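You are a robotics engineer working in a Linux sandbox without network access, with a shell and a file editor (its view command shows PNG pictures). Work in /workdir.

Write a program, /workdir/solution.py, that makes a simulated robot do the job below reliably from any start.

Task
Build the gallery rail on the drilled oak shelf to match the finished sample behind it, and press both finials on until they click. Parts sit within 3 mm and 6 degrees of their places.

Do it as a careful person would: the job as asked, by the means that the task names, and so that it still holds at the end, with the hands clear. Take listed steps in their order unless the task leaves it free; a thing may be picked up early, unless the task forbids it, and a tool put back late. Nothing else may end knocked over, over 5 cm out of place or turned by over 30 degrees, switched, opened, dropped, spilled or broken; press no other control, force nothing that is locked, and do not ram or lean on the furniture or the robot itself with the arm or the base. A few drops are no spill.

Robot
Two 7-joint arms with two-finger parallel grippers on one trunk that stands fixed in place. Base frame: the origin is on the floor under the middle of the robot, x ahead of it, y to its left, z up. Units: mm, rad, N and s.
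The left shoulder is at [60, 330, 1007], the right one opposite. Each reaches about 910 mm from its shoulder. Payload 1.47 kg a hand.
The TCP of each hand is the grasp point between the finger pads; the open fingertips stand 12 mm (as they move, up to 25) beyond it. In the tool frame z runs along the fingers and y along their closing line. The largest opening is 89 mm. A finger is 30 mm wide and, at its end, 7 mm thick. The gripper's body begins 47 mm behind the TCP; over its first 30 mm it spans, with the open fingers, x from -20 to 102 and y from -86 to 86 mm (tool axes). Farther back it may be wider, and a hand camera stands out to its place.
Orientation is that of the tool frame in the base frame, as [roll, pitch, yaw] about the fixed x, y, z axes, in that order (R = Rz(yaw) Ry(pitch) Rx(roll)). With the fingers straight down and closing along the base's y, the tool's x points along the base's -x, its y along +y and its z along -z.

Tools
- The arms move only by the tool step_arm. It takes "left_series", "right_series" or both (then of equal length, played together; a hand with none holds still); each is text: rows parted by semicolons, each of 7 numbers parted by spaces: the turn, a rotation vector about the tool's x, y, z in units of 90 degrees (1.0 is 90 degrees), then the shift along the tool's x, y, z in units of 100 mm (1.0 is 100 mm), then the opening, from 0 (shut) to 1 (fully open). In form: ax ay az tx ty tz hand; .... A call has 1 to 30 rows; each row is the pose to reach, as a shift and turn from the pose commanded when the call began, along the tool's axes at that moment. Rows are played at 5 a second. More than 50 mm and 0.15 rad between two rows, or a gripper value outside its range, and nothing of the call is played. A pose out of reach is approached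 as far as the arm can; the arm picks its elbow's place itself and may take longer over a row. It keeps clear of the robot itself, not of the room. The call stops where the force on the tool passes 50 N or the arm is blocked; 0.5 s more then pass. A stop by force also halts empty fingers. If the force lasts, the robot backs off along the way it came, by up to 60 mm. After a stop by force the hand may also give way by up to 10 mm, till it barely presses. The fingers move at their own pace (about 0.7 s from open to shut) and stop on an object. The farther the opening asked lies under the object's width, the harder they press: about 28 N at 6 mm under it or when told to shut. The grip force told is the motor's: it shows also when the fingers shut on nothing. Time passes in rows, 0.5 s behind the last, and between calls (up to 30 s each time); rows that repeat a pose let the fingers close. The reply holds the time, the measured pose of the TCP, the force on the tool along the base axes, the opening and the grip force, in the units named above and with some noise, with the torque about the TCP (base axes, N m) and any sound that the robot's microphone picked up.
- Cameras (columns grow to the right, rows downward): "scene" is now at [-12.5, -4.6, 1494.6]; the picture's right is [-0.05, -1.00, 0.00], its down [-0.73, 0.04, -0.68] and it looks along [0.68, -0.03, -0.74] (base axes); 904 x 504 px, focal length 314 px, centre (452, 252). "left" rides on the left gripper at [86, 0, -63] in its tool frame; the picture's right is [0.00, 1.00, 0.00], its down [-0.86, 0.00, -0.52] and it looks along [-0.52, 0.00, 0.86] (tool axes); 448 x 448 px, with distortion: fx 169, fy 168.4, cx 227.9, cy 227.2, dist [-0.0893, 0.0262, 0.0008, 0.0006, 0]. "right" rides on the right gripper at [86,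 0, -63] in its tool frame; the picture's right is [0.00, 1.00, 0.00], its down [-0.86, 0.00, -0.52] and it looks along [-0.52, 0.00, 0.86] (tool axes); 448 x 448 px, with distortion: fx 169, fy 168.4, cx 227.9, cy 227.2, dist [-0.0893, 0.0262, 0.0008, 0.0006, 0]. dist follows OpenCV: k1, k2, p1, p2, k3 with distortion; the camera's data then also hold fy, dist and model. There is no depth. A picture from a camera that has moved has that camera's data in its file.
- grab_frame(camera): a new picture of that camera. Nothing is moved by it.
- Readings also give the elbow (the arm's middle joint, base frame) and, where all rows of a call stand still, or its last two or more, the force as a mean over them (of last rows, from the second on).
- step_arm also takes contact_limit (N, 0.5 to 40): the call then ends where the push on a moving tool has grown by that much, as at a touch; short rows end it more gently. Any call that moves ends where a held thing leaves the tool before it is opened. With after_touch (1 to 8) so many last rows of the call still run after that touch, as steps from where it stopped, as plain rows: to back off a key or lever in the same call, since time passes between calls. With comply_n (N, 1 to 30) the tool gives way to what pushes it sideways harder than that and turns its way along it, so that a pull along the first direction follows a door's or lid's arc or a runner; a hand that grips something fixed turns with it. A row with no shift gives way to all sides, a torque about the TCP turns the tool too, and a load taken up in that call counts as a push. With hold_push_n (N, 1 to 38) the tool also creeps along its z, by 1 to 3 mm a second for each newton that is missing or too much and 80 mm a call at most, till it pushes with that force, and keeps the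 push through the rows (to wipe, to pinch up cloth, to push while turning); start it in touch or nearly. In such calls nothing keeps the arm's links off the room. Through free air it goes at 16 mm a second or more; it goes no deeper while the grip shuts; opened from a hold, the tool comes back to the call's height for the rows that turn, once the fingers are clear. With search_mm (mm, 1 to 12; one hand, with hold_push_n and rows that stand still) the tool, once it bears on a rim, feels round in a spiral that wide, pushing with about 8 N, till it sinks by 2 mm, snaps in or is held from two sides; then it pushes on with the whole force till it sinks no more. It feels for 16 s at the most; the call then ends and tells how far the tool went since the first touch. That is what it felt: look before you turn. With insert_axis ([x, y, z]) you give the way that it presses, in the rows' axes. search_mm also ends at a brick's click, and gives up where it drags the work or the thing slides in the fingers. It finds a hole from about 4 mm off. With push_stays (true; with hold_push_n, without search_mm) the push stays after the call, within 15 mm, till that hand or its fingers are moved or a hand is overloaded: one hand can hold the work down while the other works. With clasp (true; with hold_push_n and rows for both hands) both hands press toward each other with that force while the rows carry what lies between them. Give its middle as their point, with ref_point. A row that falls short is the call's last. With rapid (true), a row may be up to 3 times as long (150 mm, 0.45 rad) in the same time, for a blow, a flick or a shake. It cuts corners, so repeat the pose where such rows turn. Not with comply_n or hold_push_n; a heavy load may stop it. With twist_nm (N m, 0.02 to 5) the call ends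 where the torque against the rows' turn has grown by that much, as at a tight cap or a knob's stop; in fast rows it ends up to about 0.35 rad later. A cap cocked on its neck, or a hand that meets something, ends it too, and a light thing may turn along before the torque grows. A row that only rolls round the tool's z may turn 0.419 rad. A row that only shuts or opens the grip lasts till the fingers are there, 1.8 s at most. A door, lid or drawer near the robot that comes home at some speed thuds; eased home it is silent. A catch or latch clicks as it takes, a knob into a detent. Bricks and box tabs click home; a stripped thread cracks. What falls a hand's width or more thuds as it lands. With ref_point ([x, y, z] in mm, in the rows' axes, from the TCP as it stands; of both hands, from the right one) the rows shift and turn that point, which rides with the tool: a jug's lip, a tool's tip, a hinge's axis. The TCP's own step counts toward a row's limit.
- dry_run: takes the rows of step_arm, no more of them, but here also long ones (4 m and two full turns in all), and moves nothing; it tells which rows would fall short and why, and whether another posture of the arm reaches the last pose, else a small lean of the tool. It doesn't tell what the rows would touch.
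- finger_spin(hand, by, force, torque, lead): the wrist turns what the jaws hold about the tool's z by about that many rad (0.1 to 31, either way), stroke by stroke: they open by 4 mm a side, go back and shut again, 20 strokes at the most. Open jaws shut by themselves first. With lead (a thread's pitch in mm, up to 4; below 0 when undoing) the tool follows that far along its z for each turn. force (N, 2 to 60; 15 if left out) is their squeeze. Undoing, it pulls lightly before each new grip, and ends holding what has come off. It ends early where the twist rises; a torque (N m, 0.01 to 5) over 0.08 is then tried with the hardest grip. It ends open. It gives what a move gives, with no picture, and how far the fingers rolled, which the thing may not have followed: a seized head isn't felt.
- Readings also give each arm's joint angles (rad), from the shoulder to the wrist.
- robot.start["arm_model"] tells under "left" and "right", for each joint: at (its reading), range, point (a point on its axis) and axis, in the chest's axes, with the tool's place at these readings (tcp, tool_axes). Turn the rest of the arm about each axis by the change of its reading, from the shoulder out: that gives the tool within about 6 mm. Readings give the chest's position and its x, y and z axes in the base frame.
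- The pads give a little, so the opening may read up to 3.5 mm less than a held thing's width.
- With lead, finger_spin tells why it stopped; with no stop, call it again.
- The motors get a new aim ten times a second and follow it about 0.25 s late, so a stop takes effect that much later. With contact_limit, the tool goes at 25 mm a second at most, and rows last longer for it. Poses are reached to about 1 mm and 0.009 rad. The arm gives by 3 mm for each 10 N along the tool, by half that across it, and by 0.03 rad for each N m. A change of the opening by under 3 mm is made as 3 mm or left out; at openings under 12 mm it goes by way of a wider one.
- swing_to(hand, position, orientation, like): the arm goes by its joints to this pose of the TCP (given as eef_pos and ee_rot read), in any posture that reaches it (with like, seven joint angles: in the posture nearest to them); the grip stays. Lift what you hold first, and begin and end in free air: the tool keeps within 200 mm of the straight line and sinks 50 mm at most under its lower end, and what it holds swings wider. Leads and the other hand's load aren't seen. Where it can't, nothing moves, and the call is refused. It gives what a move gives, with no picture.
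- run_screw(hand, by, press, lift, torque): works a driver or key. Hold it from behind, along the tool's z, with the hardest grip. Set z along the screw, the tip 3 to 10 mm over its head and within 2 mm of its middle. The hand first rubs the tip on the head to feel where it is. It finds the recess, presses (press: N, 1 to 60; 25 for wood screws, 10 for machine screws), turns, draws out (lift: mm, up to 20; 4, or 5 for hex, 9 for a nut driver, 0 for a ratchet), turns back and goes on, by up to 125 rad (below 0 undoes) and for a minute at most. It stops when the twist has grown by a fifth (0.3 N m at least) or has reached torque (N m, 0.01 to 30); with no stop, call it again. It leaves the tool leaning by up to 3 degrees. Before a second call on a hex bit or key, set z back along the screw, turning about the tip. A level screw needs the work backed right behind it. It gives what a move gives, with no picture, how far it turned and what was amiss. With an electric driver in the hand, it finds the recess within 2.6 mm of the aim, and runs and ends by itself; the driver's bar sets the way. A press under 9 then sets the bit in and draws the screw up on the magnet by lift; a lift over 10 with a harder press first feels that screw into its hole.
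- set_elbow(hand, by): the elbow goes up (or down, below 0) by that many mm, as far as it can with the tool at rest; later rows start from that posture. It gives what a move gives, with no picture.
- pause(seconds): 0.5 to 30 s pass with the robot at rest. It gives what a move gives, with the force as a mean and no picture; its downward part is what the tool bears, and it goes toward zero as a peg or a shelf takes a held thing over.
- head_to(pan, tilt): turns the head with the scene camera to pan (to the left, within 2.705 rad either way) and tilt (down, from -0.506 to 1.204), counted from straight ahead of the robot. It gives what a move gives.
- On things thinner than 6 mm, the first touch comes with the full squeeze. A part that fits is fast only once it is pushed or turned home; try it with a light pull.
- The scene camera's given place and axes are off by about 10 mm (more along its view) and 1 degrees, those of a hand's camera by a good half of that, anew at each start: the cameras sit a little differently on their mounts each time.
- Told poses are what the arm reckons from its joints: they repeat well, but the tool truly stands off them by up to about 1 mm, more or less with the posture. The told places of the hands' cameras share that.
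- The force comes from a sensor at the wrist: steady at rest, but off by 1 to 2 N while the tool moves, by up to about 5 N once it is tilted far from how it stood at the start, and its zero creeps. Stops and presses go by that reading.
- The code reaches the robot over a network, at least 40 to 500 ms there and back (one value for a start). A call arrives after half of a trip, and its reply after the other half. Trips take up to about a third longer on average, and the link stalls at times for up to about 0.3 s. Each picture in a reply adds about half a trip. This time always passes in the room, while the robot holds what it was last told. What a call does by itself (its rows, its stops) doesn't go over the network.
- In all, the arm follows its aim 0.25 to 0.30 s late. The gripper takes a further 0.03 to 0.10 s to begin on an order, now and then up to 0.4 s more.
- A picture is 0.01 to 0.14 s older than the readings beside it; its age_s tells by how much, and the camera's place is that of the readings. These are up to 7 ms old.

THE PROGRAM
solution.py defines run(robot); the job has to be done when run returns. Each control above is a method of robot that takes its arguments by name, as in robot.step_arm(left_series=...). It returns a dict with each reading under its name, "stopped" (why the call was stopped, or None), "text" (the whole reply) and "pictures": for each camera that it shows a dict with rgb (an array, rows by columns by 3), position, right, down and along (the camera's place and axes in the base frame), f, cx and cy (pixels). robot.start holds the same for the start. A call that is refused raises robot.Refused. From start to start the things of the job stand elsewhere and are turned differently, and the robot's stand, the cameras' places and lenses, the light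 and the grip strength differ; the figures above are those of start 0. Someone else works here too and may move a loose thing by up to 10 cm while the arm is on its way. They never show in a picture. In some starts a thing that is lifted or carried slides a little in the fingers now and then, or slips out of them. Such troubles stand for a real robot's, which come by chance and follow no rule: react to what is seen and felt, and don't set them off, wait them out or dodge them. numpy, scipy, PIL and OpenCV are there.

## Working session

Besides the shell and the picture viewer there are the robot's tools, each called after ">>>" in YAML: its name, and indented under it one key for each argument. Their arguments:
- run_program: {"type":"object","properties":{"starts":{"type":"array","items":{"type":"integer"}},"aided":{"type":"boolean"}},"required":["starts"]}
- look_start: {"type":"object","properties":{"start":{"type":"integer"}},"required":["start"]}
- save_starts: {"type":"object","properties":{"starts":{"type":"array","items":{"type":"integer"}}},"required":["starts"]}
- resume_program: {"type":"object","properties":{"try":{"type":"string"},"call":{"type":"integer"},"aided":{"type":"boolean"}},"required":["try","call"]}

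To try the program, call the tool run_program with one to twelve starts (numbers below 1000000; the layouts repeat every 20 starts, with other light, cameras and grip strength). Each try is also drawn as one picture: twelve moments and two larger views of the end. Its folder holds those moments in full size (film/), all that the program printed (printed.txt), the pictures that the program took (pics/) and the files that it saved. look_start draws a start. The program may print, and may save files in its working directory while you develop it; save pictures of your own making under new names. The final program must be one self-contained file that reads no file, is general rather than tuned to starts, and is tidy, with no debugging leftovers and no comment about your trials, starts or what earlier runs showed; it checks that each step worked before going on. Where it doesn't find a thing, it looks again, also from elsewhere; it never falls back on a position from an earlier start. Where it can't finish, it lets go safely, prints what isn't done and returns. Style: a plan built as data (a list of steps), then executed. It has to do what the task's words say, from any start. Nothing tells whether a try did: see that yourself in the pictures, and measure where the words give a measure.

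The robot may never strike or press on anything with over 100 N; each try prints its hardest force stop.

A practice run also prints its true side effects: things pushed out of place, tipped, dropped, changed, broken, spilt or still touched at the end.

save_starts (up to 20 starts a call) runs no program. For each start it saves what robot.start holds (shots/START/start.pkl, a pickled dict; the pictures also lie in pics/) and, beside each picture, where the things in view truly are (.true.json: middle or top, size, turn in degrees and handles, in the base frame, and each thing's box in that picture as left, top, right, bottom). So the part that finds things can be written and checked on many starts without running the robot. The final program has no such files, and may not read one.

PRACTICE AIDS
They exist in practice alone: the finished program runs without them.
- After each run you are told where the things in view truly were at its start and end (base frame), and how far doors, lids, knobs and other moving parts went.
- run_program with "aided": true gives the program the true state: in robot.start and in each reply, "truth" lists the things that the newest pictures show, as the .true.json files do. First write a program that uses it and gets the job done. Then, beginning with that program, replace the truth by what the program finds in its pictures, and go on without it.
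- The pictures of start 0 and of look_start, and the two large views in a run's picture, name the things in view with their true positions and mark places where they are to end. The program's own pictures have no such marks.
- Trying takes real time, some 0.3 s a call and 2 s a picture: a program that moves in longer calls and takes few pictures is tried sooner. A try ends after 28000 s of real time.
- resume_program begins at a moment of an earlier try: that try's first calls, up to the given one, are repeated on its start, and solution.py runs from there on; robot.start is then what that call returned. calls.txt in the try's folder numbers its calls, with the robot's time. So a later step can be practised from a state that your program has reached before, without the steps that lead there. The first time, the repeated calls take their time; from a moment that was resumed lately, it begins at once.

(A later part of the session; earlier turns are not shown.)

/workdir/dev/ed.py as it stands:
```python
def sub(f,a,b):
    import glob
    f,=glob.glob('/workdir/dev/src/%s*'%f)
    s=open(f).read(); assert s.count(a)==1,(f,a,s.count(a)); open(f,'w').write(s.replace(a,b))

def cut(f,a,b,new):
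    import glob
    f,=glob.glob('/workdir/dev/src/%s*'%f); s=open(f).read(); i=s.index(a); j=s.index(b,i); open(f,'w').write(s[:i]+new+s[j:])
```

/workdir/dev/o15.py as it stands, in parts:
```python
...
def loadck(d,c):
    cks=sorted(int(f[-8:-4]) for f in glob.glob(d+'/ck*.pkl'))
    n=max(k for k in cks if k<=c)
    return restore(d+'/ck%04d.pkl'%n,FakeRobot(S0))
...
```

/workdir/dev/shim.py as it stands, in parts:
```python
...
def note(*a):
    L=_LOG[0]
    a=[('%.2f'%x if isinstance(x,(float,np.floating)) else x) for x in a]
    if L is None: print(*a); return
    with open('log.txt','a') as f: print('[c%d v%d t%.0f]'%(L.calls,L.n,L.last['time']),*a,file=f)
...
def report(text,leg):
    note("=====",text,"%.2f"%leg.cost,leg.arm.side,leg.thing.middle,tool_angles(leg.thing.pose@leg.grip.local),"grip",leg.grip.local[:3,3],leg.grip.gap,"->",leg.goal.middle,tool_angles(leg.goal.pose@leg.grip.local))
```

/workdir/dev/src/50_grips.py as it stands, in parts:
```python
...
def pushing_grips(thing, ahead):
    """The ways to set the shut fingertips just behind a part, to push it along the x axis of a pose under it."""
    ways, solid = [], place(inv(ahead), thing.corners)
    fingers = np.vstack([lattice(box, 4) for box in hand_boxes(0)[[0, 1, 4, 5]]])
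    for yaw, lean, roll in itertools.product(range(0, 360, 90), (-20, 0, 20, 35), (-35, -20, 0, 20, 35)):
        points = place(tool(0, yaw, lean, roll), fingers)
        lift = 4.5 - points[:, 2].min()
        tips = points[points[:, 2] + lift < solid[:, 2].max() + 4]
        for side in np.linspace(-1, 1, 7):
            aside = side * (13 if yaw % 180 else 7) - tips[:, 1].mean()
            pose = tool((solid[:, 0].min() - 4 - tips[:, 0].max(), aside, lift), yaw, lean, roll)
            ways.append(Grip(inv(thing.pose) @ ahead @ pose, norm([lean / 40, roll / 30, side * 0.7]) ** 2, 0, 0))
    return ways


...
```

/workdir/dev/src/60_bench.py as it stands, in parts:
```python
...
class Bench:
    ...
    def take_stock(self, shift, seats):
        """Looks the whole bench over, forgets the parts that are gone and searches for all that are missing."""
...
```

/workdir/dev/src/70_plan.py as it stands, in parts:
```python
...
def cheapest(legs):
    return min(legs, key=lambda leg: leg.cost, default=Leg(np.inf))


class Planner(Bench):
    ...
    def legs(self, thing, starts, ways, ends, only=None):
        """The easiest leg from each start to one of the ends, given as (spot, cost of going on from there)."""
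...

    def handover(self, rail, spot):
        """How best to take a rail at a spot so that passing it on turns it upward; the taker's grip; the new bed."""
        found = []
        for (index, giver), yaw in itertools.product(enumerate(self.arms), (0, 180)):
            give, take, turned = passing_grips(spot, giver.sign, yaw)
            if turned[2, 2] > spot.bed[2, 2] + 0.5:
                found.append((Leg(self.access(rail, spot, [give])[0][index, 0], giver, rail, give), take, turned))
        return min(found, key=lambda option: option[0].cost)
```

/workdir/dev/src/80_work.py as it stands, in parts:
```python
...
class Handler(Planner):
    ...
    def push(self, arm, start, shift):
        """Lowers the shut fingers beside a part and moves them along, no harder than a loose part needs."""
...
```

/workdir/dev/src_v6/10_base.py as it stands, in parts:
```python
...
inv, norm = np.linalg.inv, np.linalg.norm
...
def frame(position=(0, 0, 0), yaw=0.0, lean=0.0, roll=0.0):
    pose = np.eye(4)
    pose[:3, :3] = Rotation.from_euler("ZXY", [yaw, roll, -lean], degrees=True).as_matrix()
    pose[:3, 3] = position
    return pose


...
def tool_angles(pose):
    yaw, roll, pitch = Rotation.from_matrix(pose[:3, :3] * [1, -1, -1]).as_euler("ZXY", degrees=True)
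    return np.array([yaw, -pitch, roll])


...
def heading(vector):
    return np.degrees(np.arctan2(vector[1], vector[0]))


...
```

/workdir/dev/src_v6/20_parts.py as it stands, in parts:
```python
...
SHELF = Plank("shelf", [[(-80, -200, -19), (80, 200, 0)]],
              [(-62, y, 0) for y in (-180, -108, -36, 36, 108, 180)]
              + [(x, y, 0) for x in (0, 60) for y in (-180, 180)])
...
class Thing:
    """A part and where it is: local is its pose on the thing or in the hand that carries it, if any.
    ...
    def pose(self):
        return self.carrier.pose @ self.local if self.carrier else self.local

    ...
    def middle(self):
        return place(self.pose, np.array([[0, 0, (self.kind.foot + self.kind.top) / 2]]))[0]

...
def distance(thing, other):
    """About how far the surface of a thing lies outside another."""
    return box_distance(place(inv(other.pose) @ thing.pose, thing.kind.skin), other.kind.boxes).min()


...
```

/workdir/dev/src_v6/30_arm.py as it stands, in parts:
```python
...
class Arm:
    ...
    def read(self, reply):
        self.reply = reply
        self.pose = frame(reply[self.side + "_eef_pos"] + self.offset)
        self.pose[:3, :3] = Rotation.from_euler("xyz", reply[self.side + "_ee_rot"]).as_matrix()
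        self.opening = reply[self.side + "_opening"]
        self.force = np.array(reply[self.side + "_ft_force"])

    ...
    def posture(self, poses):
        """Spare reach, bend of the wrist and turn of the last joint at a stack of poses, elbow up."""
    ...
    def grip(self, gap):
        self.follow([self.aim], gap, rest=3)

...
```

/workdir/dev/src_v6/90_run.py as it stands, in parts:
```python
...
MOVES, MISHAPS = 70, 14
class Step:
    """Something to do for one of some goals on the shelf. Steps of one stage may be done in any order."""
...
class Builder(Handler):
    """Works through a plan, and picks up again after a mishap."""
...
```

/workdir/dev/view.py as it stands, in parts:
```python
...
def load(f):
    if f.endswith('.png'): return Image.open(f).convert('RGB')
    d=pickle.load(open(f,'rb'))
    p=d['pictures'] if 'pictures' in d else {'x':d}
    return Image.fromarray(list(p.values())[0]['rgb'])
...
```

```bash
cd /workdir; cat dev/src/80_*
```

```text
# ---------------------------------------------------------------- handling

ENTRY = {SPINDLE: 10.0, POST: 10.0, SHORT_RAIL: 24.0, LONG_RAIL: 17.0, FINIAL: 10.0}
PAD = np.array([[-15.0, 0, 25], [15, 0, 25]])
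FIRM = np.array([0.6, 0.8, 0.6, 0.3, 0.7, 0.3])
SLACK = np.array([3.0, 0.8, 3.0, 1.0, 2.5, 0.3])
WIGGLES = [(1, 0), (-1, 1), (-1, -1), (1, -1)]
RETRIES = np.vstack([(0, 0), 2 * RING[::8], (0, 0), 2 * RING[4::8], 3.6 * RING[::3]])
NEST, ROLLS = 10.0, range(-35, 36, 5)


class Handler(Planner):
    """Takes, carries, puts down and presses."""
    origin = None

    def check_base(self, arm, thing, view):
        """Measures anew what a thing stands on; if the hand hides too much of it, from further back."""
        base, here = thing.carrier, arm.aim
        if not self.refresh_base(base, [view], thing.middle):
            arm.travel(frame((0, 0, 30) + 90 * arm.inward) @ here, self.relief())
            if not self.refresh_base(base, [arm.look()], thing.middle):
                raise Trouble(f"the {base.kind.name} is not where it was")
            arm.travel(here, self.relief())

    # ------------------------------------------------------------ taking

    def pick(self, arm, thing, grip):
        kind = thing.kind
        self.use(arm)
        away = -(thing.pose @ grip.local)[:3, 2] if thing.rough and kind is FINIAL else UP
        hover = frame(HOVER * away) @ thing.pose @ grip.local
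        extra = max(0, arm.shortfall(hover, self.relief(), FULL_GAP))
        arm.travel(raised(hover, extra), self.floor, FULL_GAP)
        view = arm.look()
        if thing.carrier:
            self.check_base(arm, thing, view)
        if not (thing.pegged or thing.rough or self.refresh(thing, [view])):
            self.things.remove(thing)
            raise Trouble(f"the {kind.name} is not where it was")
        goal = thing.pose @ grip.local
        above = max(thing.corners[:, 2].max() - place(goal, PAD)[:, 2].min(), 0) + (8 if thing.rough else 4)
        arm.follow([arm.aim], grip.gap, rest=2)
        arm.follow([frame(HOVER * away) @ goal, frame((above + 8) * away) @ goal], stride=20)
        arm.settle(frame(above * away) @ goal, PAD.mean(axis=0), 0.6)
        if not self.close_on(arm, goal, away, grip, 7.0 if thing.rough else 3.5):
            self.things.remove(thing)
            self.failed_grips.append(goal)
            raise Trouble(f"the fingers did not get hold of the {kind.name}")
        self.origin = Thing(kind, thing.local, thing.carrier)
        arm.take(thing)
        if thing.rough:
            out = (25 if away is UP else HOVER) * away + 3 * UP
            if not arm.follow([frame(out) @ arm.aim], stride=5, contact_limit=10):
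                raise Trouble(f"the {kind.name} is caught")
        else:
            arm.follow([raised(arm.aim, 4), raised(arm.aim, 14)])

    @staticmethod
    def close_on(arm, goal, away, grip, slack):
        """Goes the last bit to a grip and shuts the fingers; tells whether they met the part and nothing else."""
        if not arm.follow([frame(away * (away @ (goal - arm.pose)[:3, 3])) @ arm.aim], stride=5, contact_limit=6):
            note("touched at", away @ (arm.pose - goal)[:3, 3], arm.force)  #D
            if away @ (arm.pose - goal)[:3, 3] > slack:
                return False
            arm.follow([frame(1.5 * away) @ arm.aim])
        arm.grip(0)
        note("gripped", arm.opening, arm.force, steps_of(inv(goal) @ arm.pose))  #D
        return (grip.width - 2.5 if slack < 5 else 4) < arm.opening < grip.width + 6

    def lookout(self, arm, near):
        """A pose like the given one and near it, in which the load hangs low over bare table."""
        thing = arm.load
        shifts = np.array([(x, y, 0) for x in range(-312, 97, 12) for y in range(-240, 241, 12)], float)
        poses = np.tile(near, (len(shifts), 1, 1))
        poses[:, :3, 3] += shifts
        poses[:, 2, 3] += arm.shortfall(poses, self.relief()) + 1
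        eyes, points = (poses @ arm.mount)[:, None, :3, 3], place(poses @ thing.local, thing.kind.skin[::7])
        behind = eyes + (points - eyes) * (eyes[..., 2:] - self.table) / (eyes - points)[..., 2:]
        room = self.room(np.concatenate([behind, points], axis=1), thing)
        cost = norm(shifts, axis=1) + 2 * poses[:, 2, 3] + 100 * arm.strain(poses)
        cost += 3 * np.maximum(0, poses[:, 0, 3] - 760)
        return poses[np.argmin(cost + 25 * np.maximum(0, 16 - room).mean(axis=1))]

    def check_load(self, arm, goal, doubtful):
        """Looks at the held part against bare table near its goal, to learn how it sits in the fingers.

        A peg seen from its end shows little of its tilt, and a finial none, so there a poor fit is no ground for doubt.
        """
        thing, kind = arm.load, arm.load.kind
        if kind is FINIAL and arm.slid:
            raise Trouble("the finial has shifted in the fingers")
        arm.travel(self.lookout(arm, goal.pose @ inv(thing.local)), self.relief())
        if arm.slid:
            arm.rise(SLIDE)
        view, others = arm.look(), self.others(thing)
        pads = view.tool @ frame((0, 0, fingertip(kind.width) - 9))
        pose, share = fit(thing, [view], others, FIRM, pads)
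        note("in hand", steps_of(inv(pads) @ pose @ inv(thing.pose) @ pads), share, "at", thing.middle)  #D
        end_on = kind.round and unit(view.camera[:3, 3] - thing.middle) @ thing.pose[:3, 2] > 0.93
        if kind is not FINIAL and (arm.slid or (doubtful or share < 0.7) and not end_on):
            swivels = [0] if kind.round else np.arange(-2, 3) * 600 / np.ptp(kind.corners[:, 0])
            guesses = [pads @ frame(lean=swivel) @ inv(pads) @ raised(thing.pose, -slide)
                       for slide in (-5, 0, 6, 12, 18) for swivel in swivels]
            other, better = best_fit(kind, guesses, [view], others, SLACK, pivot=pads)
            note("in hand, slack", steps_of(inv(pads) @ other @ inv(thing.pose) @ pads), better)  #D
            if better > max(share + 0.15 * (not arm.slid), 0.65):
                pose, share = other, better
        if share > 0.4:
            thing.put(pose, arm)
        elif not kind.round:
            raise Trouble(f"the {kind.name} does not sit in the fingers as it should")
        arm.slid = False
        return view

    # ------------------------------------------------------------ putting

    def aim_at(self, arm, goal, entry, doubtful):
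        """Measures load and goal anew, and leaves the load hanging over the goal."""
        thing = arm.load
        view = self.check_load(arm, goal, doubtful)
        arm.travel(raised(goal.pose @ inv(thing.local), entry + 30), self.relief())
        if goal.carrier:
            self.check_base(arm, goal, arm.look())
        arm.tare()
        if thing.kind in PEGS:
            self.gauge_peg(arm, goal, view)

    def gauge_peg(self, arm, goal, view):
        """Touches the top beside the hole, which tells how far the peg's foot hangs down."""
        peg, entry = arm.load, ENTRY[arm.load.kind]
        aside = 8 * unit((goal.carrier.middle - goal.middle) * [1, 1, 0])
        arm.follow([frame(aside + (0, 0, entry + 10)) @ goal.pose @ inv(peg.local)], rest=2)
        if arm.touch(24) and not arm.slid:
            error = peg.pose[2, 3] - goal.pose[2, 3] - entry
            note("flat off by", error)  #D
            peg.put(raised(peg.pose, -error), arm)
            if abs(error) > 2:
                seen = Thing(peg.kind, view.tool @ peg.local)
                foot = frame(seen.pose[:3, 3] - entry * seen.pose[:3, 2], tool_angles(view.tool)[0])
                pose, share = fit(seen, [view], self.others(peg), SLACK * [1, 1, 0.03, 1, 1, 1], foot)
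                note("in hand, pinned", steps_of(inv(foot) @ pose @ inv(seen.pose) @ foot), share)  #D
                peg.local = inv(view.tool) @ pose if share > 0.65 else peg.local
        arm.rise(goal.pose[2, 3] + entry + 6 - peg.pose[2, 3])

    @staticmethod
    def seat(arm, goal, entry):
        """Lowers the load, going where a chamfer pushes it; tells whether it went all the way down."""
        height, play = entry + 4, 1.2 if arm.load.kind in PEGS else 4
        for count, wiggle in enumerate(2 * WIGGLES):
            if not arm.touch(height + 7) or arm.slid:
                break
            height, push = arm.load.pose[2, 3] - goal.pose[2, 3], arm.force - arm.zero
            note("put at", steps_of(inv(goal.pose) @ arm.load.pose), arm.opening)  #D
            if height < play:
                return height > -play
            entered = height < entry - 0.9
            drag = DRIFT * push[2] * arm.inward[:2]
            deflected = norm(push[:2] - drag) > 0.2 * push[2] + 0.2 and norm(push[:2]) > 0.25 * push[2]
            if not (entered or deflected and count < 2):
                break
            arm.follow([frame((*(unit(push[:2]) if deflected else wiggle), 3)) @ arm.aim], rest=1)
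        return False

    def ease_in(self, arm, goal):
        """Shifts the long rail outward and toward its low end, so that it cannot hang on a short rail's shoulder.

        Held near one end, that end is known to be down; else the tilt of the hand tells, or the other way is tried.
        """
        rail = arm.load
        outward = -self.shelf.pose[:3, 0]
        downhill = np.sign(inv(rail.local)[0, 3] / 100 - np.degrees(rail.pose[2, 0])) * rail.pose[:3, 0]
        for shift in (1.3 * downhill + 1.3 * outward, -2.4 * downhill):
            arm.follow([frame(shift + 2.5 * UP) @ arm.aim], rest=1)
            arm.touch(9)
            note("eased", shift, steps_of(inv(goal.pose) @ rail.pose), arm.force - arm.zero)  #D
            if rail.pose[2, 3] < goal.pose[2, 3] + 2.6:
                return

    def put_down(self, arm, goal, entry):
        """Brings the load onto its place; entry is the height above it at which pins and holes first meet."""
        thing = arm.load
        for attempt, shift in enumerate(RETRIES):
            if attempt % 4 == 0 or arm.slid:
                self.aim_at(arm, goal, entry, attempt > 0)
            if arm.slid:
                continue
            key = place(thing.local, np.array([[0, 0, thing.kind.foot]]))[0]
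            pose = frame((*shift, entry + 4)) @ goal.pose @ inv(thing.local)
            arm.settle(pose, key, 0.4 if entry else 2, 0.15 if thing.kind is LONG_RAIL else 0.4)
            note("put", np.array(shift), "from", steps_of(inv(goal.pose) @ thing.pose))  #D
            if self.seat(arm, goal, entry):
                return
            height = thing.pose[2, 3] - goal.pose[2, 3]
            arm.slid |= not -4 < height < entry + 3
            arm.rise(max(entry + 6 - height, 6))
        raise Trouble(f"the {thing.kind.name} would not go onto its place")

    def let_go(self, arm, spot, gap):
        thing, arm.load = arm.load, None
        thing.local, thing.carrier, thing.rough = spot.local, spot.carrier, spot.rough
        arm.aim[2, 3] = arm.pose[2, 3]
        arm.grip(gap)
        arm.rise(45)

    def lay(self, arm, above):
        """Lowers the load from a pose just over the table until it touches, and lets go."""
        thing = arm.load
        arm.travel(above, self.relief())
        arm.rise(-35, stride=2, contact_limit=3)
        self.let_go(arm, Thing(thing.kind, thing.pose, rough=True), arm.opening + OPEN_BY)

    def unload(self, arm):
        """Gets a hand empty and clear: a peg goes back into its hole, else it is laid on the table like any part."""
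        with suppress(Trouble):
            if arm.holding and self.origin.pegged:
                self.put_down(arm, self.origin, ENTRY[arm.load.kind])
                self.let_go(arm, self.origin, arm.opening + OPEN_BY)
        with suppress(Trouble):
            if arm.holding:
                pose = arm.taken_at @ frame(lean=25 * self.origin.pegged)
                pose[:3, 3] = min(arm.aim[0, 3], 600), arm.aim[1, 3], self.table
                self.lay(arm, self.lookout(arm, pose))
        if arm.load:
            self.things.remove(arm.load)
            arm.load = None
        with suppress(Trouble):
            if not arm.parked:
                arm.grip(arm.gap or arm.opening + OPEN_BY)
                arm.rise(50)
                arm.park(self.floor)

    def withdraw(self):
        for arm in sorted(self.arms, key=lambda arm: arm.parked):
            self.unload(arm)

    def push(self, arm, start, shift):
        """Lowers the shut fingers beside a part and moves them along, no harder than a loose part needs."""
        self.use(arm)
        arm.travel(raised(start, HOVER), self.floor, 0)
        if arm.follow([start], stride=5, contact_limit=4):
            arm.follow([frame(shift + 8 * unit(shift)) @ start], stride=4, contact_limit=4)
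            arm.follow([frame(-3 * unit(shift)) @ arm.aim])
        arm.rise(HOVER)

    def pass_over(self, giver, taker, grip):
        """Passes a rail from one hand to the other, which comes at it from a quarter turn further round."""
        rail = giver.load
        giver.travel(tool((580, 0, self.floor + 50), roll=-45 * giver.sign), self.relief())
        goal = rail.pose @ grip.local
        taker.travel(goal @ frame((0, 0, -60)), self.floor, grip.gap)
        if not self.close_on(taker, goal, -goal[:3, 2], grip, 3.5):
            taker.grip(grip.gap)
            taker.follow([goal @ frame((0, 0, -60))])
            self.use(giver)
            raise Trouble(f"the {rail.kind.name} could not be passed to the other hand")
        taker.take(rail)
        giver.load = None
        giver.grip(giver.opening + OPEN_BY)
        giver.follow([giver.aim @ frame((0, 0, -60))])
        self.use(taker)

    # ------------------------------------------------------------ pressing

    def bear_on(self, thing, point, poses, gap, most):
        """Presses down on a point of a thing with the fingertips, until it clicks or the push has grown to most.

        Tells whether it clicked, and how far above their pose the fingers stayed.
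        """
        ways = [Grip(pose, (roll / 25) ** 2, gap, gap + 20) for roll, pose in zip(ROLLS, poses)]
        cost, poses = self.access(thing, Thing(FINIAL, frame(point)), ways)
        index = np.unravel_index(np.argmin(cost + [way.cost for way in ways]), cost.shape)
        if cost[index] == np.inf:
            raise Trouble(f"the {thing.kind.name} cannot be reached to press on it")
        arm, pose = self.arms[index[0]], poses[index]
        self.use(arm)
        arm.travel(raised(pose, 30), self.floor, gap)
        arm.settle(raised(pose, 12), PAD.mean(axis=0), 0.8)
        arm.tare()
        push, clicked, moving = 0.0, False, True
        while moving and not clicked and push < most and arm.pose[2, 3] > pose[2, 3] - 12:
            drift, step = (arm.pose - pose)[:3, 3] * [1, 1, 0], 3 if push < 36 else 1.5
            shift = step * (DRIFT * arm.inward * (push > 1) - UP) - 0.5 * drift
            moving = arm.follow([frame(shift) @ arm.aim], rest=2) and arm.aim[2, 3] > pose[2, 3] - 60
            push = (arm.force - arm.zero)[2]
            clicked = any(sound in arm.reply.get("heard", "") for sound in ("snap", "click"))
            note("press", tool_angles(pose), arm.aim[:3, 3] - pose[:3, 3], arm.pose[:3, 3] - pose[:3, 3], arm.force - arm.zero, arm.opening)  #D
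        height = arm.pose[2, 3] - pose[2, 3]
        arm.follow([raised(pose, max(height, 0) + 2)], stride=10)
        arm.follow([raised(pose, 40)], 30)
        return clicked, height

    def click_on(self, finial):
        """Presses on a finial with its top nested between the fingertips; tells whether it clicked.

        Slanted fingers are set a little short, or they would push the post over outward.
        """
        poses = [tool((0, -np.sign(roll), 15), 0, 0, roll) @ frame((0, 0, -7 - fingertip(NEST))) for roll in ROLLS]
        return self.bear_on(finial, finial.pose[:3, 3], poses, NEST, 44)[0]

    def tamp(self, rail, point):
        """Presses on a rail's top with the edge of the shut fingers; tells how far it stands proud."""
        poses = [tool(0, 0, 0, roll) @ frame((0, -2 * np.sign(roll), -fingertip(0))) for roll in ROLLS]
        return self.bear_on(rail, point, poses, 0, 7)[1]
```

```bash
cd /workdir; cat dev/src/90_*; cat dev/shim.py; cat dev/make.sh; cat dev/o34.py
```

```text
# ---------------------------------------------------------------- the job

MOVES, MISHAPS = 70, 14


class Step:
    """Something to do for one of some goals on the shelf. Steps of one stage may be done in any order."""

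    def __init__(self, stage, text, action, goals):
        self.stage, self.text, self.action, self.goals = stage, text, action, goals
        self.kind, self.thing, self.setbacks = goals[0].kind, None, 0


class Builder(Handler):
    """Works through a plan, and picks up again after a mishap."""
    plan = ()

    @property
    def todo(self):
        return [step for step in self.plan if step.thing not in self.things]

    @property
    def stage(self):
        return [step for step in self.todo if step.stage == self.todo[0].stage]

    @property
    def unplaced(self):
        return [thing for thing in self.things if thing.kind in PARTS and all(thing is not s.thing for s in self.plan)]

    def goals_for(self, kind):
        return [goal for step in self.todo if step.kind is kind for goal in step.goals]

    def build(self, plan):
        self.plan, mishaps, stocked = plan, 0, True
        for _ in range(MOVES):
            if not self.todo or mishaps > MISHAPS:
                return
            try:
                if not stocked:
                    seats = [step.goals[0] for step in self.stage if step.action is Builder.bring]
                    self.take_stock((0, 40, -40)[(mishaps - 1) % 3], seats)
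                    stocked = True
                checkpoint(self)  #D
                self.advance()
            except Trouble as trouble:
                print(f"Mishap: {trouble}.")
                note("TROUBLE", trouble)  #D
                mishaps, stocked = mishaps + 1, False
                self.withdraw()

    def advance(self):
        """Makes the most urgent move that there is a way for."""
        needed = [thing for thing in self.unplaced if any(thing.kind is step.kind for step in self.stage)]
        moves = [(Builder.clear_away, thing) for thing in self.unplaced if thing.rough and self.doubt(thing) < 0.15]
        moves += [(step.action, step) for step in self.stage]
        moves += [(Builder.turn_over, thing) for thing in needed if thing.overturned and not thing.rough]
        moves += [(move, thing) for move in (Builder.clear_away, Builder.push_out) for thing in needed
                  if not thing.pegged]
        moves += [(Builder.clear_away, other) for thing in needed for other in self.unplaced
                  if other is not thing and not other.pegged and distance(other, thing) < 40]
        if not any(move(self, subject) for move, subject in moves):
            raise Trouble(f"no way to {self.todo[0].text}")

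    def bring(self, step):
        """Brings a part to the step's goal, or one leg nearer to it."""
        things = [thing for thing in self.unplaced if thing.kind is step.kind and not (thing.rough or thing.overturned)]
        leg = Leg(np.inf)
        for relay in (False, True):
            for thing in things if leg.cost > RELAY_COST else ():
                in_the_way = [other for other in self.unplaced if other is not thing]
                goals = [goal for goal in step.goals if self.is_free(goal, in_the_way)]
                leg = cheapest([leg] + self.routes(thing, readings(thing), goals, relay))
        if leg.cost == np.inf:
            return False
        report(step.text, leg)  #D
        arm, thing = leg.arm, leg.thing
        met = [step for step in self.stage if step.kind is thing.kind and same_place(step.goals[0], leg.spot)]
        thing.put(leg.start.pose, thing.carrier)
        self.pick(arm, thing, leg.grip)
        self.put_down(arm, leg.goal, ENTRY[thing.kind] if met or thing.kind in PEGS else 0.0)
        if met and thing.kind is LONG_RAIL:
            self.ease_in(arm, leg.goal)
        self.let_go(arm, leg.spot, leg.grip.gap)
        if thing.kind.round and thing.carrier:
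            arm.grip(FULL_GAP)
            if not self.is_there(thing, [arm.look()]):
                self.things.remove(thing)
                raise Trouble(f"the {thing.kind.name} did not stay where it was put")
        for step in met:
            step.thing = thing
        return True

    def press(self, step):
        finial = next(thing for thing in self.things if thing.kind is FINIAL and same_place(thing, step.goals[0]))
        if not self.click_on(finial):
            raise Trouble("a finial did not click")
        step.thing = finial
        return True

    def bed_in(self, step):
        """Presses a rail down at the step's spot. A long rail that stays proud is laid anew, then from the table."""
        spot, = step.goals
        laying = min((other for other in self.plan if other.kind is step.kind and other.action is Builder.bring),
                     key=lambda other: norm(other.thing.middle - spot.middle))
        rail = laying.thing
        height = self.tamp(rail, spot.pose[:3, 3] + RAIL_HEIGHT * UP)
        if height < -7:
            self.things.remove(rail)
            raise Trouble(f"the {step.kind.name} is not where it was laid")
        if height > 2.5:
            if step.kind is LONG_RAIL:
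                laying.setbacks += 1
                rail.rough = laying.setbacks % 2 == 0
                for other in self.plan:
                    other.thing = None if other.thing is rail else other.thing
            raise Trouble(f"the {step.kind.name} stands proud")
        step.thing = rail
        return True

    def clear_away(self, thing):
        """Lays a part on a roomy spot of the bare table."""
        ways = rough_grips(thing.kind, thing.bed)
        cost, takes = self.access(thing, Thing(thing.kind, thing.pose, rough=True), ways)
        cost = (cost + self.misgiving(takes)).min(axis=0) + [way.cost for way in ways]
        ways = [ways[index] for index in np.argsort(cost)[:24] if cost[index] < np.inf]
        leg = self.table_leg(thing, thing.bed, ways, self.goals_for(thing.kind)) if ways else Leg(np.inf)
        if leg.cost < np.inf:
            report("clear away", leg)  #D
            thing.rough = True
            self.pick(leg.arm, thing, leg.grip)
            self.lay_out(leg)
        return leg.cost < np.inf

    def push_out(self, thing):
        """Pushes a part away from whatever keeps the fingers off it."""
        leg = self.push_leg(thing)
        if leg.cost < np.inf:
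            report("push out", leg)  #D
            self.push(leg.arm, thing.pose @ leg.grip.local, leg.spot.middle - thing.middle)
            self.find_again(thing, leg.spot)
        return leg.cost < np.inf

    def turn_over(self, rail):
        """Gives a rail that lies on its side or back a quarter turn."""
        leg, grip, bed = self.handover(rail, rail)
        if leg.cost < np.inf:
            note("===== turn over", leg.arm.side, rail.pose[2, :3], leg.cost)  #D
            taker = next(arm for arm in self.arms if arm is not leg.arm)
            self.pick(leg.arm, rail, leg.grip)
            self.pass_over(leg.arm, taker, grip)
            self.lay_out(self.table_leg(rail, bed, [grip], self.goals_for(rail.kind), taker))
        return leg.cost < np.inf

    def lay_out(self, leg):
        """Ends a leg onto the table, and measures the part there."""
        if leg.cost == np.inf:
            raise Trouble("there is no room on the table")
        self.used_spots.append(leg.spot)
        self.lay(leg.arm, raised(leg.goal.pose @ inv(leg.thing.local), 15))
        self.find_again(leg.thing, leg.spot)

    def find_again(self, thing, spot):
        """Measures a part that was left at about a spot."""
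        self.things.remove(thing)
        there = spot.pose @ inv(spot.bed)
        score, thing = self.examine(thing.kind, np.r_[there[:3, 3], heading(there[:, 0]), 0])
        note("laid", score, thing.middle, thing.pose[2, :3], thing.rough)  #D
        if thing.rough:
            raise Trouble(f"the {thing.kind.name} did not stay where it was left")
        self.things.append(thing)


def make_plan(bench):
    """Pegs first, from the far end toward the rack; the short rails lie under the long one's laps."""
    def goals(kind, *poses):
        return [Thing(kind, pose, bench.shelf) for pose in poses]

    plan = []
    for hole in sorted(SHELF.holes, key=lambda hole: -norm(place(bench.shelf.pose, hole[None]) - bench.rack.middle)):
        kind = POST if hole[0] < 0 and abs(hole[1]) > 150 else SPINDLE
        plan.append(Step(1, f"stand a {kind.name}", Builder.bring, goals(kind, frame(hole))))
    for y in (-180, 180):
        plan.append(Step(2, "lay a short rail", Builder.bring, goals(SHORT_RAIL, frame((0, y, PEG_BODY)))))
    either_way = [frame((-62, 0, PEG_BODY), yaw) for yaw in (90, -90)]
    plan.append(Step(3, "lay the long rail", Builder.bring, goals(LONG_RAIL, *either_way)))
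    for y in (144, -144):
        plan.append(Step(4, "press the long rail down", Builder.bed_in, goals(LONG_RAIL, frame((-62, y, PEG_BODY)))))
    for stage, y in ((5, -180), (7, 180)):
        seat = goals(FINIAL, frame((-62, y, PEG_BODY + RAIL_HEIGHT)))
        plan.append(Step(stage, "set a finial on its post", Builder.bring, seat))
        plan.append(Step(stage + 1, "press a finial home", Builder.press, seat))
    for y in (180, -180):
        plan.append(Step(9, "press a short rail down", Builder.bed_in, goals(SHORT_RAIL, frame((40, y, PEG_BODY)))))
    return plan


def run(robot):
    robot = _Log(robot)  #D
    builder = Builder(robot)
    try:
        builder.survey()
        builder.build(make_plan(builder))
    except Exception as error:
        print(f"The gallery rail is not finished: {error}.")
        import traceback; traceback.print_exc()  #D
    builder.withdraw()
    robot.dump()  #D
    for step in builder.todo:
        print(f"Not done: {step.text}.")


# ======================= dev shim =======================
import pickle as _pk, time as _time
np.set_printoptions(precision=2, suppress=True, linewidth=170)
class _Log:
    def __init__(s, robot):
        s._r = robot; s.start = robot.start; s.Refused = robot.Refused; s.n = 0; s.last = robot.start; s.calls = 0; s.truth = robot.start.get('truth'); s.moves=[]
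    def __getattr__(s, name):
        f = getattr(s._r, name)
        def g(**kw):
            if name == 'step_arm' and s.__dict__.get('drop_in') is not None and 'contact_limit' not in kw:
                key = [k for k in kw if k.endswith('series')][0]; rows = kw[key].split('; ')
                if float(rows[-1].split()[-1]) > 0.01: s.drop_in = None
                elif len(rows) > s.drop_in:
                    n, s.drop_in = s.drop_in, None; gap = (s.last[key[:-6] + 'opening'] + 5) / 88.7
                    rows = rows[:n] + [rows[n].rsplit(' ', 1)[0] + ' %.3f' % gap] * 2 + rows[n:n + 3]
                    rows += [rows[-1]] * 2
                    kw = {key: '; '.join(rows[:30])}; note('   DEV DROP after row', n)
                else: s.drop_in -= len(rows)
            d = f(**kw); s.calls += 1
            if d.get('truth') is not None: s.truth = d['truth']
            if name == 'grab_frame':
                st = {k: v for k, v in s.last.items() if k not in ('pictures', 'truth', 'arm_model')}
                _pk.dump({'pictures': d['pictures'], 'state': st, 'truth': d.get('truth'), 'calls': s.calls}, open('v%03d.pkl' % s.n, 'wb')); s.n += 1
            elif 'left_eef_pos' in d:
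                s.last = d
                s.moves.append((s.calls, name, kw, {k: v for k, v in d.items() if k not in ('pictures', 'arm_model')}))
                extra = {k: v for k, v in d.items() if not k.startswith(('left', 'right', 'chest', 'head', 'time', 'text', 'pictures', 'truth', 'stop'))}
                if extra: note('   extra', extra)
                if d['stopped'] and 'as much as was asked' not in d['stopped']: note('   STOP', d['stopped'][:90])
            return d
        return g
    def dump(s): _pk.dump(s.moves, open('moves.pkl', 'wb'))
_LOG=[None]
_oi=_Log.__init__
def _ni(s,r): _oi(s,r); _LOG[0]=s
_Log.__init__=_ni
def note(*a):
    L=_LOG[0]
    a=[('%.2f'%x if isinstance(x,(float,np.floating)) else x) for x in a]
    if L is None: print(*a); return
    with open('log.txt','a') as f: print('[c%d v%d t%.0f]'%(L.calls,L.n,L.last['time']),*a,file=f)
def _kinds(): return {k.name:k for k in (SPINDLE,POST,FINIAL,SHORT_RAIL,LONG_RAIL,SHELF,RACK)}
def checkpoint(b):
    L=_LOG[0]
    if L is None: return
    objs=list(b.arms)+list(b.things)
    class P(_pk.Pickler):
        def persistent_id(s,o):
            if isinstance(o,(Turned,Plank)): return ('kind',o.name)
            if isinstance(o,_Log): return ('robot',0)
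            if isinstance(o,type) and o.__name__ in ('Arm','Thing','Builder','View','Step'): return ('class',o.__name__)
            if o in (Builder.bring, Builder.press, Builder.bed_in) if callable(o) and not isinstance(o,type) else False: return ('action',o.__name__)
            return None
        def reducer_override(s,o):
            if isinstance(o,(Arm,Thing,Builder,View,Step)):
                d=dict(o.__dict__)
                if 'reply' in d: d['reply']={k:v for k,v in d['reply'].items() if k not in ('pictures','truth')}
                import copyreg
                return (copyreg._reconstructor,(type(o),object,None),d)
            return NotImplemented
    with open('ck%04d.pkl'%(L.calls+getattr(L,'base',0) if 'base' in L.__dict__ else L.calls),'wb') as f: P(f).dump(b)
def restore(path,robot):
    class U(_pk.Unpickler):
        def persistent_load(s,p):
            return _kinds()[p[1]] if p[0]=='kind' else robot if p[0]=='robot' else getattr(Builder,p[1]) if p[0]=='action' else globals()[p[1]]
    b=U(open(path,'rb')).load()
    if isinstance(robot,_Log):
        robot.calls=int(path[-8:-4]); robot.last=max((a.reply for a in b.arms),key=lambda r:r['time'])
    return b
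def bare_arm(robot,side):
    S0=_pk.load(open('/workdir/shots/0/start.pkl','rb')); real=robot.start
    robot.start=S0; a=Arm(robot,side); robot.start=real
    a.read(robot.pause(seconds=0.5)); a.aim=a.pose; a.gap=0
    return a
def true_near(arm):
    T=arm.robot.grab_frame(camera=arm.side)['truth']; T=T['things'] if isinstance(T,dict) else T
    t=min([t for t in T if 'shelf' not in t['name']],key=lambda t:np.linalg.norm(np.array(t['centre'])-arm.pose[:3,3]))
    return '%s %s tilt %s rel %s shelf %s'%(t['name'],t['centre'],t['tilt'],np.array(t['centre'])-arm.pose[:3,3],T[0]['centre'])

def truth_of(robot):
    T=robot.truth; return T['things'] if isinstance(T,dict) else T

def report(text,leg):
    note("=====",text,"%.2f"%leg.cost,leg.arm.side,leg.thing.middle,tool_angles(leg.thing.pose@leg.grip.local),"grip",leg.grip.local[:3,3],leg.grip.gap,"->",leg.goal.middle,tool_angles(leg.goal.pose@leg.grip.local))
#!/bin/bash
cd /workdir
if [ "$1" = final ]; then cat dev/src/*.py | grep -v '#D$' > solution.py; else cat dev/src/*.py dev/shim.py $1 > solution.py; fi
python -c "import ast;ast.parse(open('solution.py').read())" && wc -l solution.py
exec(open('/workdir/dev/o15.py').read().split("if __name__")[0])
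for s,c in (('290',405),('234',520),('243',470),('261',450)):
    d='/workdir/runs/035_start'+s
    c=[int(re.match(r'\[c(\d+)',l)[1]) for l in open(d+'/log.txt') if '===== lay the long' in l][0]
    b=loadck(d,c); rail=[t for t in b.things if t.kind is LONG_RAIL][0]; goal=b.stage[0].goals[0]; home=b.shelf.local
    ways=[w for w in fine_grips(LONG_RAIL,True) if w.cost<5]
    print(s,b.shelf.middle,heading(home[:,0]))
    for dx,dyaw in ((0,0),(15,0),(25,0),(35,0),(45,0),(20,4),(20,-4),(30,3),(30,-3)):
        b.shelf.local=frame(home[:3,3]-[dx,0,0],heading(home[:,0])+dyaw)
        cost,T=b.access(rail,goal,ways); tot=cost+[w.cost for w in ways]; a,k=np.unravel_index(np.argmin(tot),tot.shape)
        print('  ',dx,dyaw,'%.2f %.2f'%(tot.min(),cost[a,k]),b.arms[a].side,inv(goal.pose)[:3]@T[k][:,3],tool_angles(T[k]),'spare %.0f'%b.arms[a].posture(T[k])[0])
```

```bash
cd /workdir; dev/make.sh; sed -i 's/T\[k\]/T[a,k]/g' dev/o34.py; cd dev; timeout 500 python o34.py
```

```text
1966 solution.py
290 [759.7   57.92 751.64] 172.6353343690953
   0 0 inf inf left [-138.09    0.     31.23] [-97.36 -30.     0.  ] spare -86
   15 0 2.64 1.22 right [115.14   0.    30.35] [82.64 45.    0.  ] spare 6
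   25 0 1.96 0.55 right [115.14   0.    30.35] [82.64 45.    0.  ] spare 15
   35 0 1.54 0.57 right [79.14  0.   30.35] [82.64 45.    0.  ] spare 14
   45 0 1.22 0.25 right [79.14  0.   30.35] [82.64 45.    0.  ] spare 23
   20 4 inf inf left [-138.09    0.     31.23] [-93.36 -30.     0.  ] spare -65
   20 -4 1.40 0.43 right [79.14  0.   30.35] [78.64 45.    0.  ] spare 17
   30 3 2.68 1.26 right [115.14   0.    30.35] [85.64 45.    0.  ] spare 6
   30 -3 1.23 0.27 right [79.14  0.   30.35] [79.64 45.    0.  ] spare 22
234 [767.66   2.55 751.56] -169.6548477065207
   0 0 2.81 1.40 left [-115.14   -0.     30.35] [-79.65  45.     0.  ] spare 5
   15 0 1.83 0.41 left [-115.14   -0.     30.35] [-79.65  45.     0.  ] spare 18
   25 0 1.34 0.38 left [-79.14  -0.    30.35] [-79.65  45.     0.  ] spare 19
   35 0 1.07 0.40 left [-78.11  -0.    31.16] [-79.65  35.     0.  ] spare 20
   45 0 0.87 0.20 left [-78.11   0.    31.16] [-79.65  35.     0.  ] spare 29
   20 4 1.02 0.35 left [-78.11   0.    31.16] [-75.65  35.     0.  ] spare 20
   20 -4 2.86 1.44 left [-115.14    0.     30.35] [-83.65  45.     0.  ] spare 5
   30 3 0.87 0.20 left [-78.11  -0.    31.16] [-76.65  35.     0.  ] spare 26
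   30 -3 1.78 0.81 left [-79.14   0.    30.35] [-82.65  45.     0.  ] spare 11
243 [729.29  -3.8  751.73] -171.43023475619518
   0 0 1.23 0.27 left [-79.14   0.    30.35] [-81.43  45.     0.  ] spare 23
   15 0 0.87 0.47 left [-42.11   0.    31.16] [-81.43  35.     0.  ] spare 18
   25 0 0.59 0.20 left [-42.11   0.    31.16] [-81.43  35.     0.  ] spare 27
   35 0 0.47 0.27 left [-42.24   0.    31.08] [-81.43  25.     0.  ] spare 24
   45 0 0.35 0.15 left [-42.24   0.    31.08] [-81.43  25.     0.  ] spare 33
   20 4 0.58 0.18 left [-42.11   0.    31.16] [-77.43  35.     0.  ] spare 35
   20 -4 1.11 0.45 left [-78.11   0.    31.16] [-85.43  35.     0.  ] spare 19
   30 3 0.37 0.17 left [-42.24   0.    31.08] [-78.43  25.     0.  ] spare 27
   30 -3 0.69 0.30 left [-42.11  -0.    31.16] [-84.43  35.     0.  ] spare 23
261 [745.33  91.58 752.04] -0.04312803487431694
   0 0 0.17 0.12 left [-0.    0.   27.09] [-90.04  -0.     0.  ] spare 53
   15 0 0.17 0.12 left [-0.    0.   27.09] [-90.04  -0.     0.  ] spare 67
   25 0 0.17 0.12 left [-0.    0.   27.09] [-90.04  -0.     0.  ] spare 76
   35 0 0.12 0.11 right [-6.49 -0.   30.12] [89.96 15.   -0.  ] spare 36
   45 0 0.12 0.11 right [-6.49 -0.   30.12] [89.96 15.   -0.  ] spare 44
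   20 4 0.15 0.10 left [-0.    0.   27.09] [-86.04  -0.     0.  ] spare 70
   20 -4 0.18 0.13 left [-0.    0.   27.09] [-94.04  -0.     0.  ] spare 73
   30 3 0.15 0.14 right [-6.49  0.   30.12] [92.96 15.    0.  ] spare 30
   30 -3 0.11 0.10 right [-6.49  0.   30.12] [86.96 15.    0.  ] spare 33
```

```bash
cd /workdir; cp -r dev/src dev/src_v7; cat dev/t_res.py; cat dev/sq.sh; cat > dev/o35.py <<'E'
import json,glob,numpy as np
for s in range(20):
    f=glob.glob('/workdir/shots/%d/pics/*scene*.true.json'%s)
    if not f: continue
    T=json.load(open(f[0])); T=T['things'] if isinstance(T,dict) else T
    if s in (3,10,14):
        print(s)
        for t in T:
            if not any(k in t['name'] for k in ('spindle','post')): print('   ',{k:v for k,v in t.items() if k not in ('box','handles')})
E
python dev/o35.py
```

```text
def run(robot):
    robot = _Log(robot)
    builder = restore(CK, robot)
    builder.__dict__.setdefault("used_spots",[])
    try:
        builder.build(builder.plan)
        for arm in builder.arms:
            arm.park(builder.floor)
    except Trouble as trouble:
        print(f"Gave up: {trouble}.")
    finally:
        robot.dump()
    for step in builder.todo:
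        print(f"Not done: {step.text}.")
MISHAPS=3
#!/bin/bash
# sq.sh dir 'start regex' nlines : squeezed log, only last press line of each press
awk -v s="$2" '$0~s{p=1} p' $1/log.txt | grep -v " touch \|there?\|refresh \(rack\|finial\|shelf\)\|flat off" | awk '/press \[/{if(prev&&substr($1,3)+0>pc+2)print prev; prev=$0; pc=substr($1,3)+0; next}{if(prev)print prev; prev=""; print} END{print prev}' | sed 's/  */ /g; s/\[ /[/g' | cut -c1-${4:-165} | head -$3
3
    {'name': 'drilled oak shelf', 'centre': [729.0, -3.0, 751.0], 'size': [400.0, 160.0, 19.0], 'yaw': 99.0, 'tilt': 0, 'foot_top_z': [742.0, 761.0]}
    {'name': 'short top rail', 'centre': [739.0, -263.0, 747.0], 'size': [20.0, 144.0, 14.0], 'yaw': -91.0, 'tilt': 0, 'foot_top_z': [740.0, 754.0]}
    {'name': 'short top rail', 'centre': [763.0, -344.0, 747.0], 'size': [20.0, 144.0, 14.0], 'yaw': -60.0, 'tilt': 0, 'foot_top_z': [740.0, 754.0]}
    {'name': 'long top rail', 'centre': [551.0, -8.0, 747.0], 'size': [380.0, 20.0, 14.0], 'yaw': -100.0, 'tilt': 0, 'foot_top_z': [740.0, 754.0]}
    {'name': 'dark finial', 'centre': [556.0, -226.0, 752.0], 'size': [19.0, 19.0, 24.0], 'yaw': -85.0, 'tilt': 0, 'foot_top_z': [740.0, 764.0]}
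    {'name': 'dark finial', 'centre': [554.0, -267.0, 752.0], 'size': [19.0, 19.0, 24.0], 'yaw': -83.0, 'tilt': 0, 'foot_top_z': [740.0, 764.0]}
10
    {'name': 'drilled oak shelf', 'centre': [762.0, 59.0, 751.0], 'size': [400.0, 160.0, 19.0], 'yaw': 83.0, 'tilt': 0, 'foot_top_z': [742.0, 761.0]}
    {'name': 'short top rail', 'centre': [741.0, -253.0, 747.0], 'size': [20.0, 144.0, 14.0], 'yaw': -102.0, 'tilt': 0, 'foot_top_z': [740.0, 754.0]}
    {'name': 'short top rail', 'centre': [704.0, -343.0, 747.0], 'size': [20.0, 144.0, 14.0], 'yaw': -95.0, 'tilt': 0, 'foot_top_z': [740.0, 754.0]}
    {'name': 'long top rail', 'centre': [570.0, 107.0, 747.0], 'size': [380.0, 20.0, 14.0], 'yaw': -93.0, 'tilt': 0, 'foot_top_z': [740.0, 754.0]}
    {'name': 'dark finial', 'centre': [586.0, -249.0, 752.0], 'size': [19.0, 19.0, 24.0], 'yaw': -66.0, 'tilt': 0, 'foot_top_z': [740.0, 764.0]}
    {'name': 'dark finial', 'centre': [547.0, -208.0, 752.0], 'size': [19.0, 19.0, 24.0], 'yaw': -105.0, 'tilt': 0, 'foot_top_z': [740.0, 764.0]}
14
    {'name': 'drilled oak shelf', 'centre': [767.0, 3.0, 751.0], 'size': [400.0, 160.0, 19.0], 'yaw': 100.0, 'tilt': 0, 'foot_top_z': [742.0, 761.0]}
    {'name': 'short top rail', 'centre': [749.0, -309.0, 747.0], 'size': [20.0, 144.0, 14.0], 'yaw': -92.0, 'tilt': 0, 'foot_top_z': [740.0, 754.0]}
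    {'name': 'short top rail', 'centre': [725.0, -376.0, 747.0], 'size': [20.0, 144.0, 14.0], 'yaw': -91.0, 'tilt': 0, 'foot_top_z': [740.0, 754.0]}
    {'name': 'long top rail', 'centre': [564.0, -8.0, 747.0], 'size': [380.0, 20.0, 14.0], 'yaw': -98.0, 'tilt': 0, 'foot_top_z': [740.0, 754.0]}
    {'name': 'dark finial', 'centre': [595.0, -256.0, 752.0], 'size': [19.0, 19.0, 24.0], 'yaw': -71.0, 'tilt': 0, 'foot_top_z': [740.0, 764.0]}
    {'name': 'dark finial', 'centre': [580.0, -339.0, 752.0], 'size': [19.0, 19.0, 24.0], 'yaw': -121.0, 'tilt': 0, 'foot_top_z': [740.0, 764.0]}
```

```bash
cd /workdir/dev; cat > o36.py <<'E'
exec(open('/workdir/dev/o15.py').read().split("if __name__")[0])
import glob
for s in ('290','234','243'):
    d='/workdir/runs/035_start'+s
    c=int(sorted(glob.glob(d+'/ck*.pkl'))[0][-8:-4])
    b=loadck(d,c); sh=b.shelf
    goal=Thing(SHELF, sh.pose@frame((35,0,0)))
    print(s,c,sh.middle,heading(sh.pose[:,0]),'rack',b.rack.middle,heading(b.rack.pose[:,0]),'dist',distance(b.rack,sh),distance(b.rack,goal))
    for y in (-120,-80,-50,-25,0,25,50,80,120):
        ahead=sh.pose@frame((0,y,-14))
        leg=b.legs(sh,[Thing(SHELF,sh.pose)],pushing_grips(sh,ahead),[(goal,0)])[0]
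        if leg.cost<np.inf:
            T=sh.pose@leg.grip.local
            print('  ',y,'%.2f'%leg.cost,leg.arm.side,T[:3,3],tool_angles(T),leg.grip.local[:3,3],np.array(leg.arm.posture(T)))
        else: print('  ',y,'inf')
E
timeout 550 python o36.py
```

```text
290 64 [759.78  58.43 751.64] 172.43267900647967 rack [698.56 384.63 749.25] -0.3287043404344034 dist 15.555712782657082 11.72725398817063
   -120 1.60 left [867.69 160.27 781.04] [-7.61 34.87 20.18] [ -93.5  -115.26   19.73] [13.67 33.34 30.22]
   -80 1.77 left [860.92 125.61 780.26] [-7.57 34.87  0.18] [-91.35 -80.    19.06] [21.13 23.47 15.61]
   -50 1.65 left [856.97  95.87 780.16] [-7.57 34.87  0.18] [-91.35 -50.    19.06] [16.41 25.54 19.34]
   -25 1.71 left [853.67  71.09 780.08] [-7.57 34.87  0.18] [-91.35 -25.    19.06] [11.61 27.87 21.92]
   0 1.99 left [850.38  46.3  780.  ] [-7.57 34.87  0.18] [-91.35  -0.    19.06] [ 6.05 31.09 23.88]
   25 2.63 left [847.7   26.15 779.94] [-7.57 34.87  0.18] [-91.35  20.33  19.06] [ 1.02 35.64 24.55]
   50 3.24 left [846.55   1.15 780.52] [ -7.52  34.87 -19.82] [-93.5   45.26  19.73] [ 4.09 26.29  8.01]
   80 2.52 right [839.54 -35.31 779.74] [-7.57 34.87  0.18] [-91.35  82.33  19.06] [  0.7   42.31 -47.04]
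   120 1.04 right [834.58 -72.65 779.62] [-7.57 34.87  0.18] [-91.35 120.    19.06] [ 18.81  31.88 -50.79]
234 60 [767.28   2.75 751.56] -169.57915737232605 rack [700.43 335.31 749.31] 0.06292757946657418 dist 33.597021705195175 33.597021705195175
   -120 0.72 left [838.23 143.01 780.32] [ 10.42  20.   -19.98] [ -95.15 -125.12   19.22] [23.42 34.36 13.7 ]
   -80 1.06 left [842.66  97.95 780.14] [10.42 35.    0.02] [-91.35 -80.    19.06] [17.82 32.86 52.22]
   -50 2.06 left [847.66  70.74 780.13] [10.42 35.    0.02] [-91.35 -52.33  19.06] [ 4.13 39.46 49.85]
   -25 3.26 left [856.66  57.02 778.54] [ 10.42  20.   -34.98] [-97.72 -37.21  17.47] [ 1.19 37.67 10.85]
   0 3.49 left [858.38  24.32 780.79] [ 10.42  35.   -19.98] [-93.5   -4.74  19.73] [ 4.05 24.66 44.8 ]
   25 5.43 left [860.36   6.63 778.96] [-79.59  34.98  35.  ] [-92.24  13.02  17.91] [   2.73   22.44 -103.97]
   50 inf
   80 inf
   120 inf
243 60 [729.3   -3.61 751.73] -171.45108392578678 rack [700.81 385.05 749.16] 0.017415384057280294 dist 83.75465163703672 83.75465163703672
   -120 0.60 left [805.56 129.19 777.06] [-81.46  -0.01  20.01] [ -95.15 -120.     15.78] [ 25.1   43.24 -56.79]
   -80 1.10 left [810.12  91.93 780.49] [-81.46  19.99  20.01] [-94.12 -82.47  19.22] [ 35.57  31.63 -83.72]
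   -50 0.98 left [812.2   59.4  780.31] [ 8.55 35.01  0.01] [-91.35 -50.    19.06] [32.15 30.11 58.36]
   -25 1.04 left [815.92  34.68 780.3 ] [ 8.55 35.01  0.01] [-91.35 -25.    19.06] [19.19 34.24 56.9 ]
   0 1.52 right [819.64   9.96 780.3 ] [ 8.55 35.01  0.01] [-91.35  -0.    19.06] [ 12.01  29.17 -31.59]
   25 1.40 right [823.35 -14.77 780.29] [ 8.55 35.01  0.01] [-91.35  25.    19.06] [ 19.11  25.97 -30.11]
   50 1.62 right [827.07 -39.49 780.29] [ 8.55 35.01  0.01] [-91.35  50.    19.06] [ 25.5   23.42 -28.03]
   80 1.94 right [833.3  -66.45 780.95] [  8.55  35.01 -19.99] [-93.5   77.59  19.73] [ 14.15  37.49 -37.88]
   120 1.52 right [ 838.9  -103.7   780.94] [  8.55  35.01 -19.99] [-93.5  115.26  19.73] [ 22.85  33.29 -38.07]
```

```bash
cd /workdir; cat > /tmp/e.py <<'E'
exec(open('dev/ed.py').read())
sub('50',"(-20, 0, 20, 35), (-35, -20, 0, 20, 35)):","(-20, 0, 20, 35, 45), (-35, -20, 0, 20, 35)):")
sub('70','''    def handover(self, rail, spot):''','''    def draw_leg(self, goal):
        """The easiest way to draw the shelf nearer by its far edge, hooked as near the middle as can be reached."""
        shelf, legs = self.shelf, []
        for y in range(-100, 101, 25):
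            ways = pushing_grips(shelf, shelf.pose @ frame((0, y, -15)))
            legs += self.legs(shelf, [shelf], ways, [(goal, (y / 50) ** 2)])
        return cheapest(legs)

    def handover(self, rail, spot):''')
sub('80','''    def push(self, arm, start, shift):
        """Lowers the shut fingers beside a part and moves them along, no harder than a loose part needs."""''','''    def push(self, arm, start, shift, most=4):
        """Lowers the shut fingers beside a thing and moves them along, pushing no harder than most."""''')
sub('80',"stride=4, contact_limit=4)","stride=4, contact_limit=most)")
sub('90','''    def bring(self, step):''','''    def draw_in(self, step):
        """Draws the shelf toward the step's goal; two more tries are made if it lags far behind."""
        goal, = step.goals
        leg = self.draw_leg(goal)
        if leg.cost < np.inf:
            report(step.text, leg)  #D
            self.push(leg.arm, self.shelf.pose @ leg.grip.local, goal.middle - self.shelf.middle, 15)
            self.shelf.local = goal.pose
            self.take_stock(0, ())
            note("drawn", self.shelf.middle, heading(self.shelf.pose[:, 0]), goal.middle, heading(goal.pose[:, 0]))  #D
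        step.setbacks += 1
        if norm(goal.middle - self.shelf.middle) < DRAW / 2 or step.setbacks > 2:
            step.thing = self.shelf
        return True

    def bring(self, step):''')
sub('90','''MOVES, MISHAPS = 70, 14''','''MOVES, MISHAPS = 70, 14
FAR, DRAW = 770.0, 33.0  # a long rail that is to lie beyond FAR is hard to reach; the shelf may move by DRAW''')
sub('90','''    plan = []
''','''    plan, back_row = [], bench.shelf.pose @ frame((-62, 0, 0))
    if back_row[0, 3] > max(FAR, bench.shelf.middle[0]):
        nearer = Thing(SHELF, bench.shelf.pose @ frame((DRAW, 0, 0)))
        plan.append(Step(0, "draw the shelf within reach", Builder.draw_in, [nearer]))
''')
E
python /tmp/e.py; sed -i 's/(Builder.bring, Builder.press, Builder.bed_in)/(Builder.bring, Builder.press, Builder.bed_in, Builder.draw_in)/' dev/shim.py
cat > dev/t_draw.py <<'E'
_mp=make_plan
def make_plan(b):
    return _mp(b)[:1]
E
dev/make.sh dev/t_draw.py
```

```text
1996 solution.py
```

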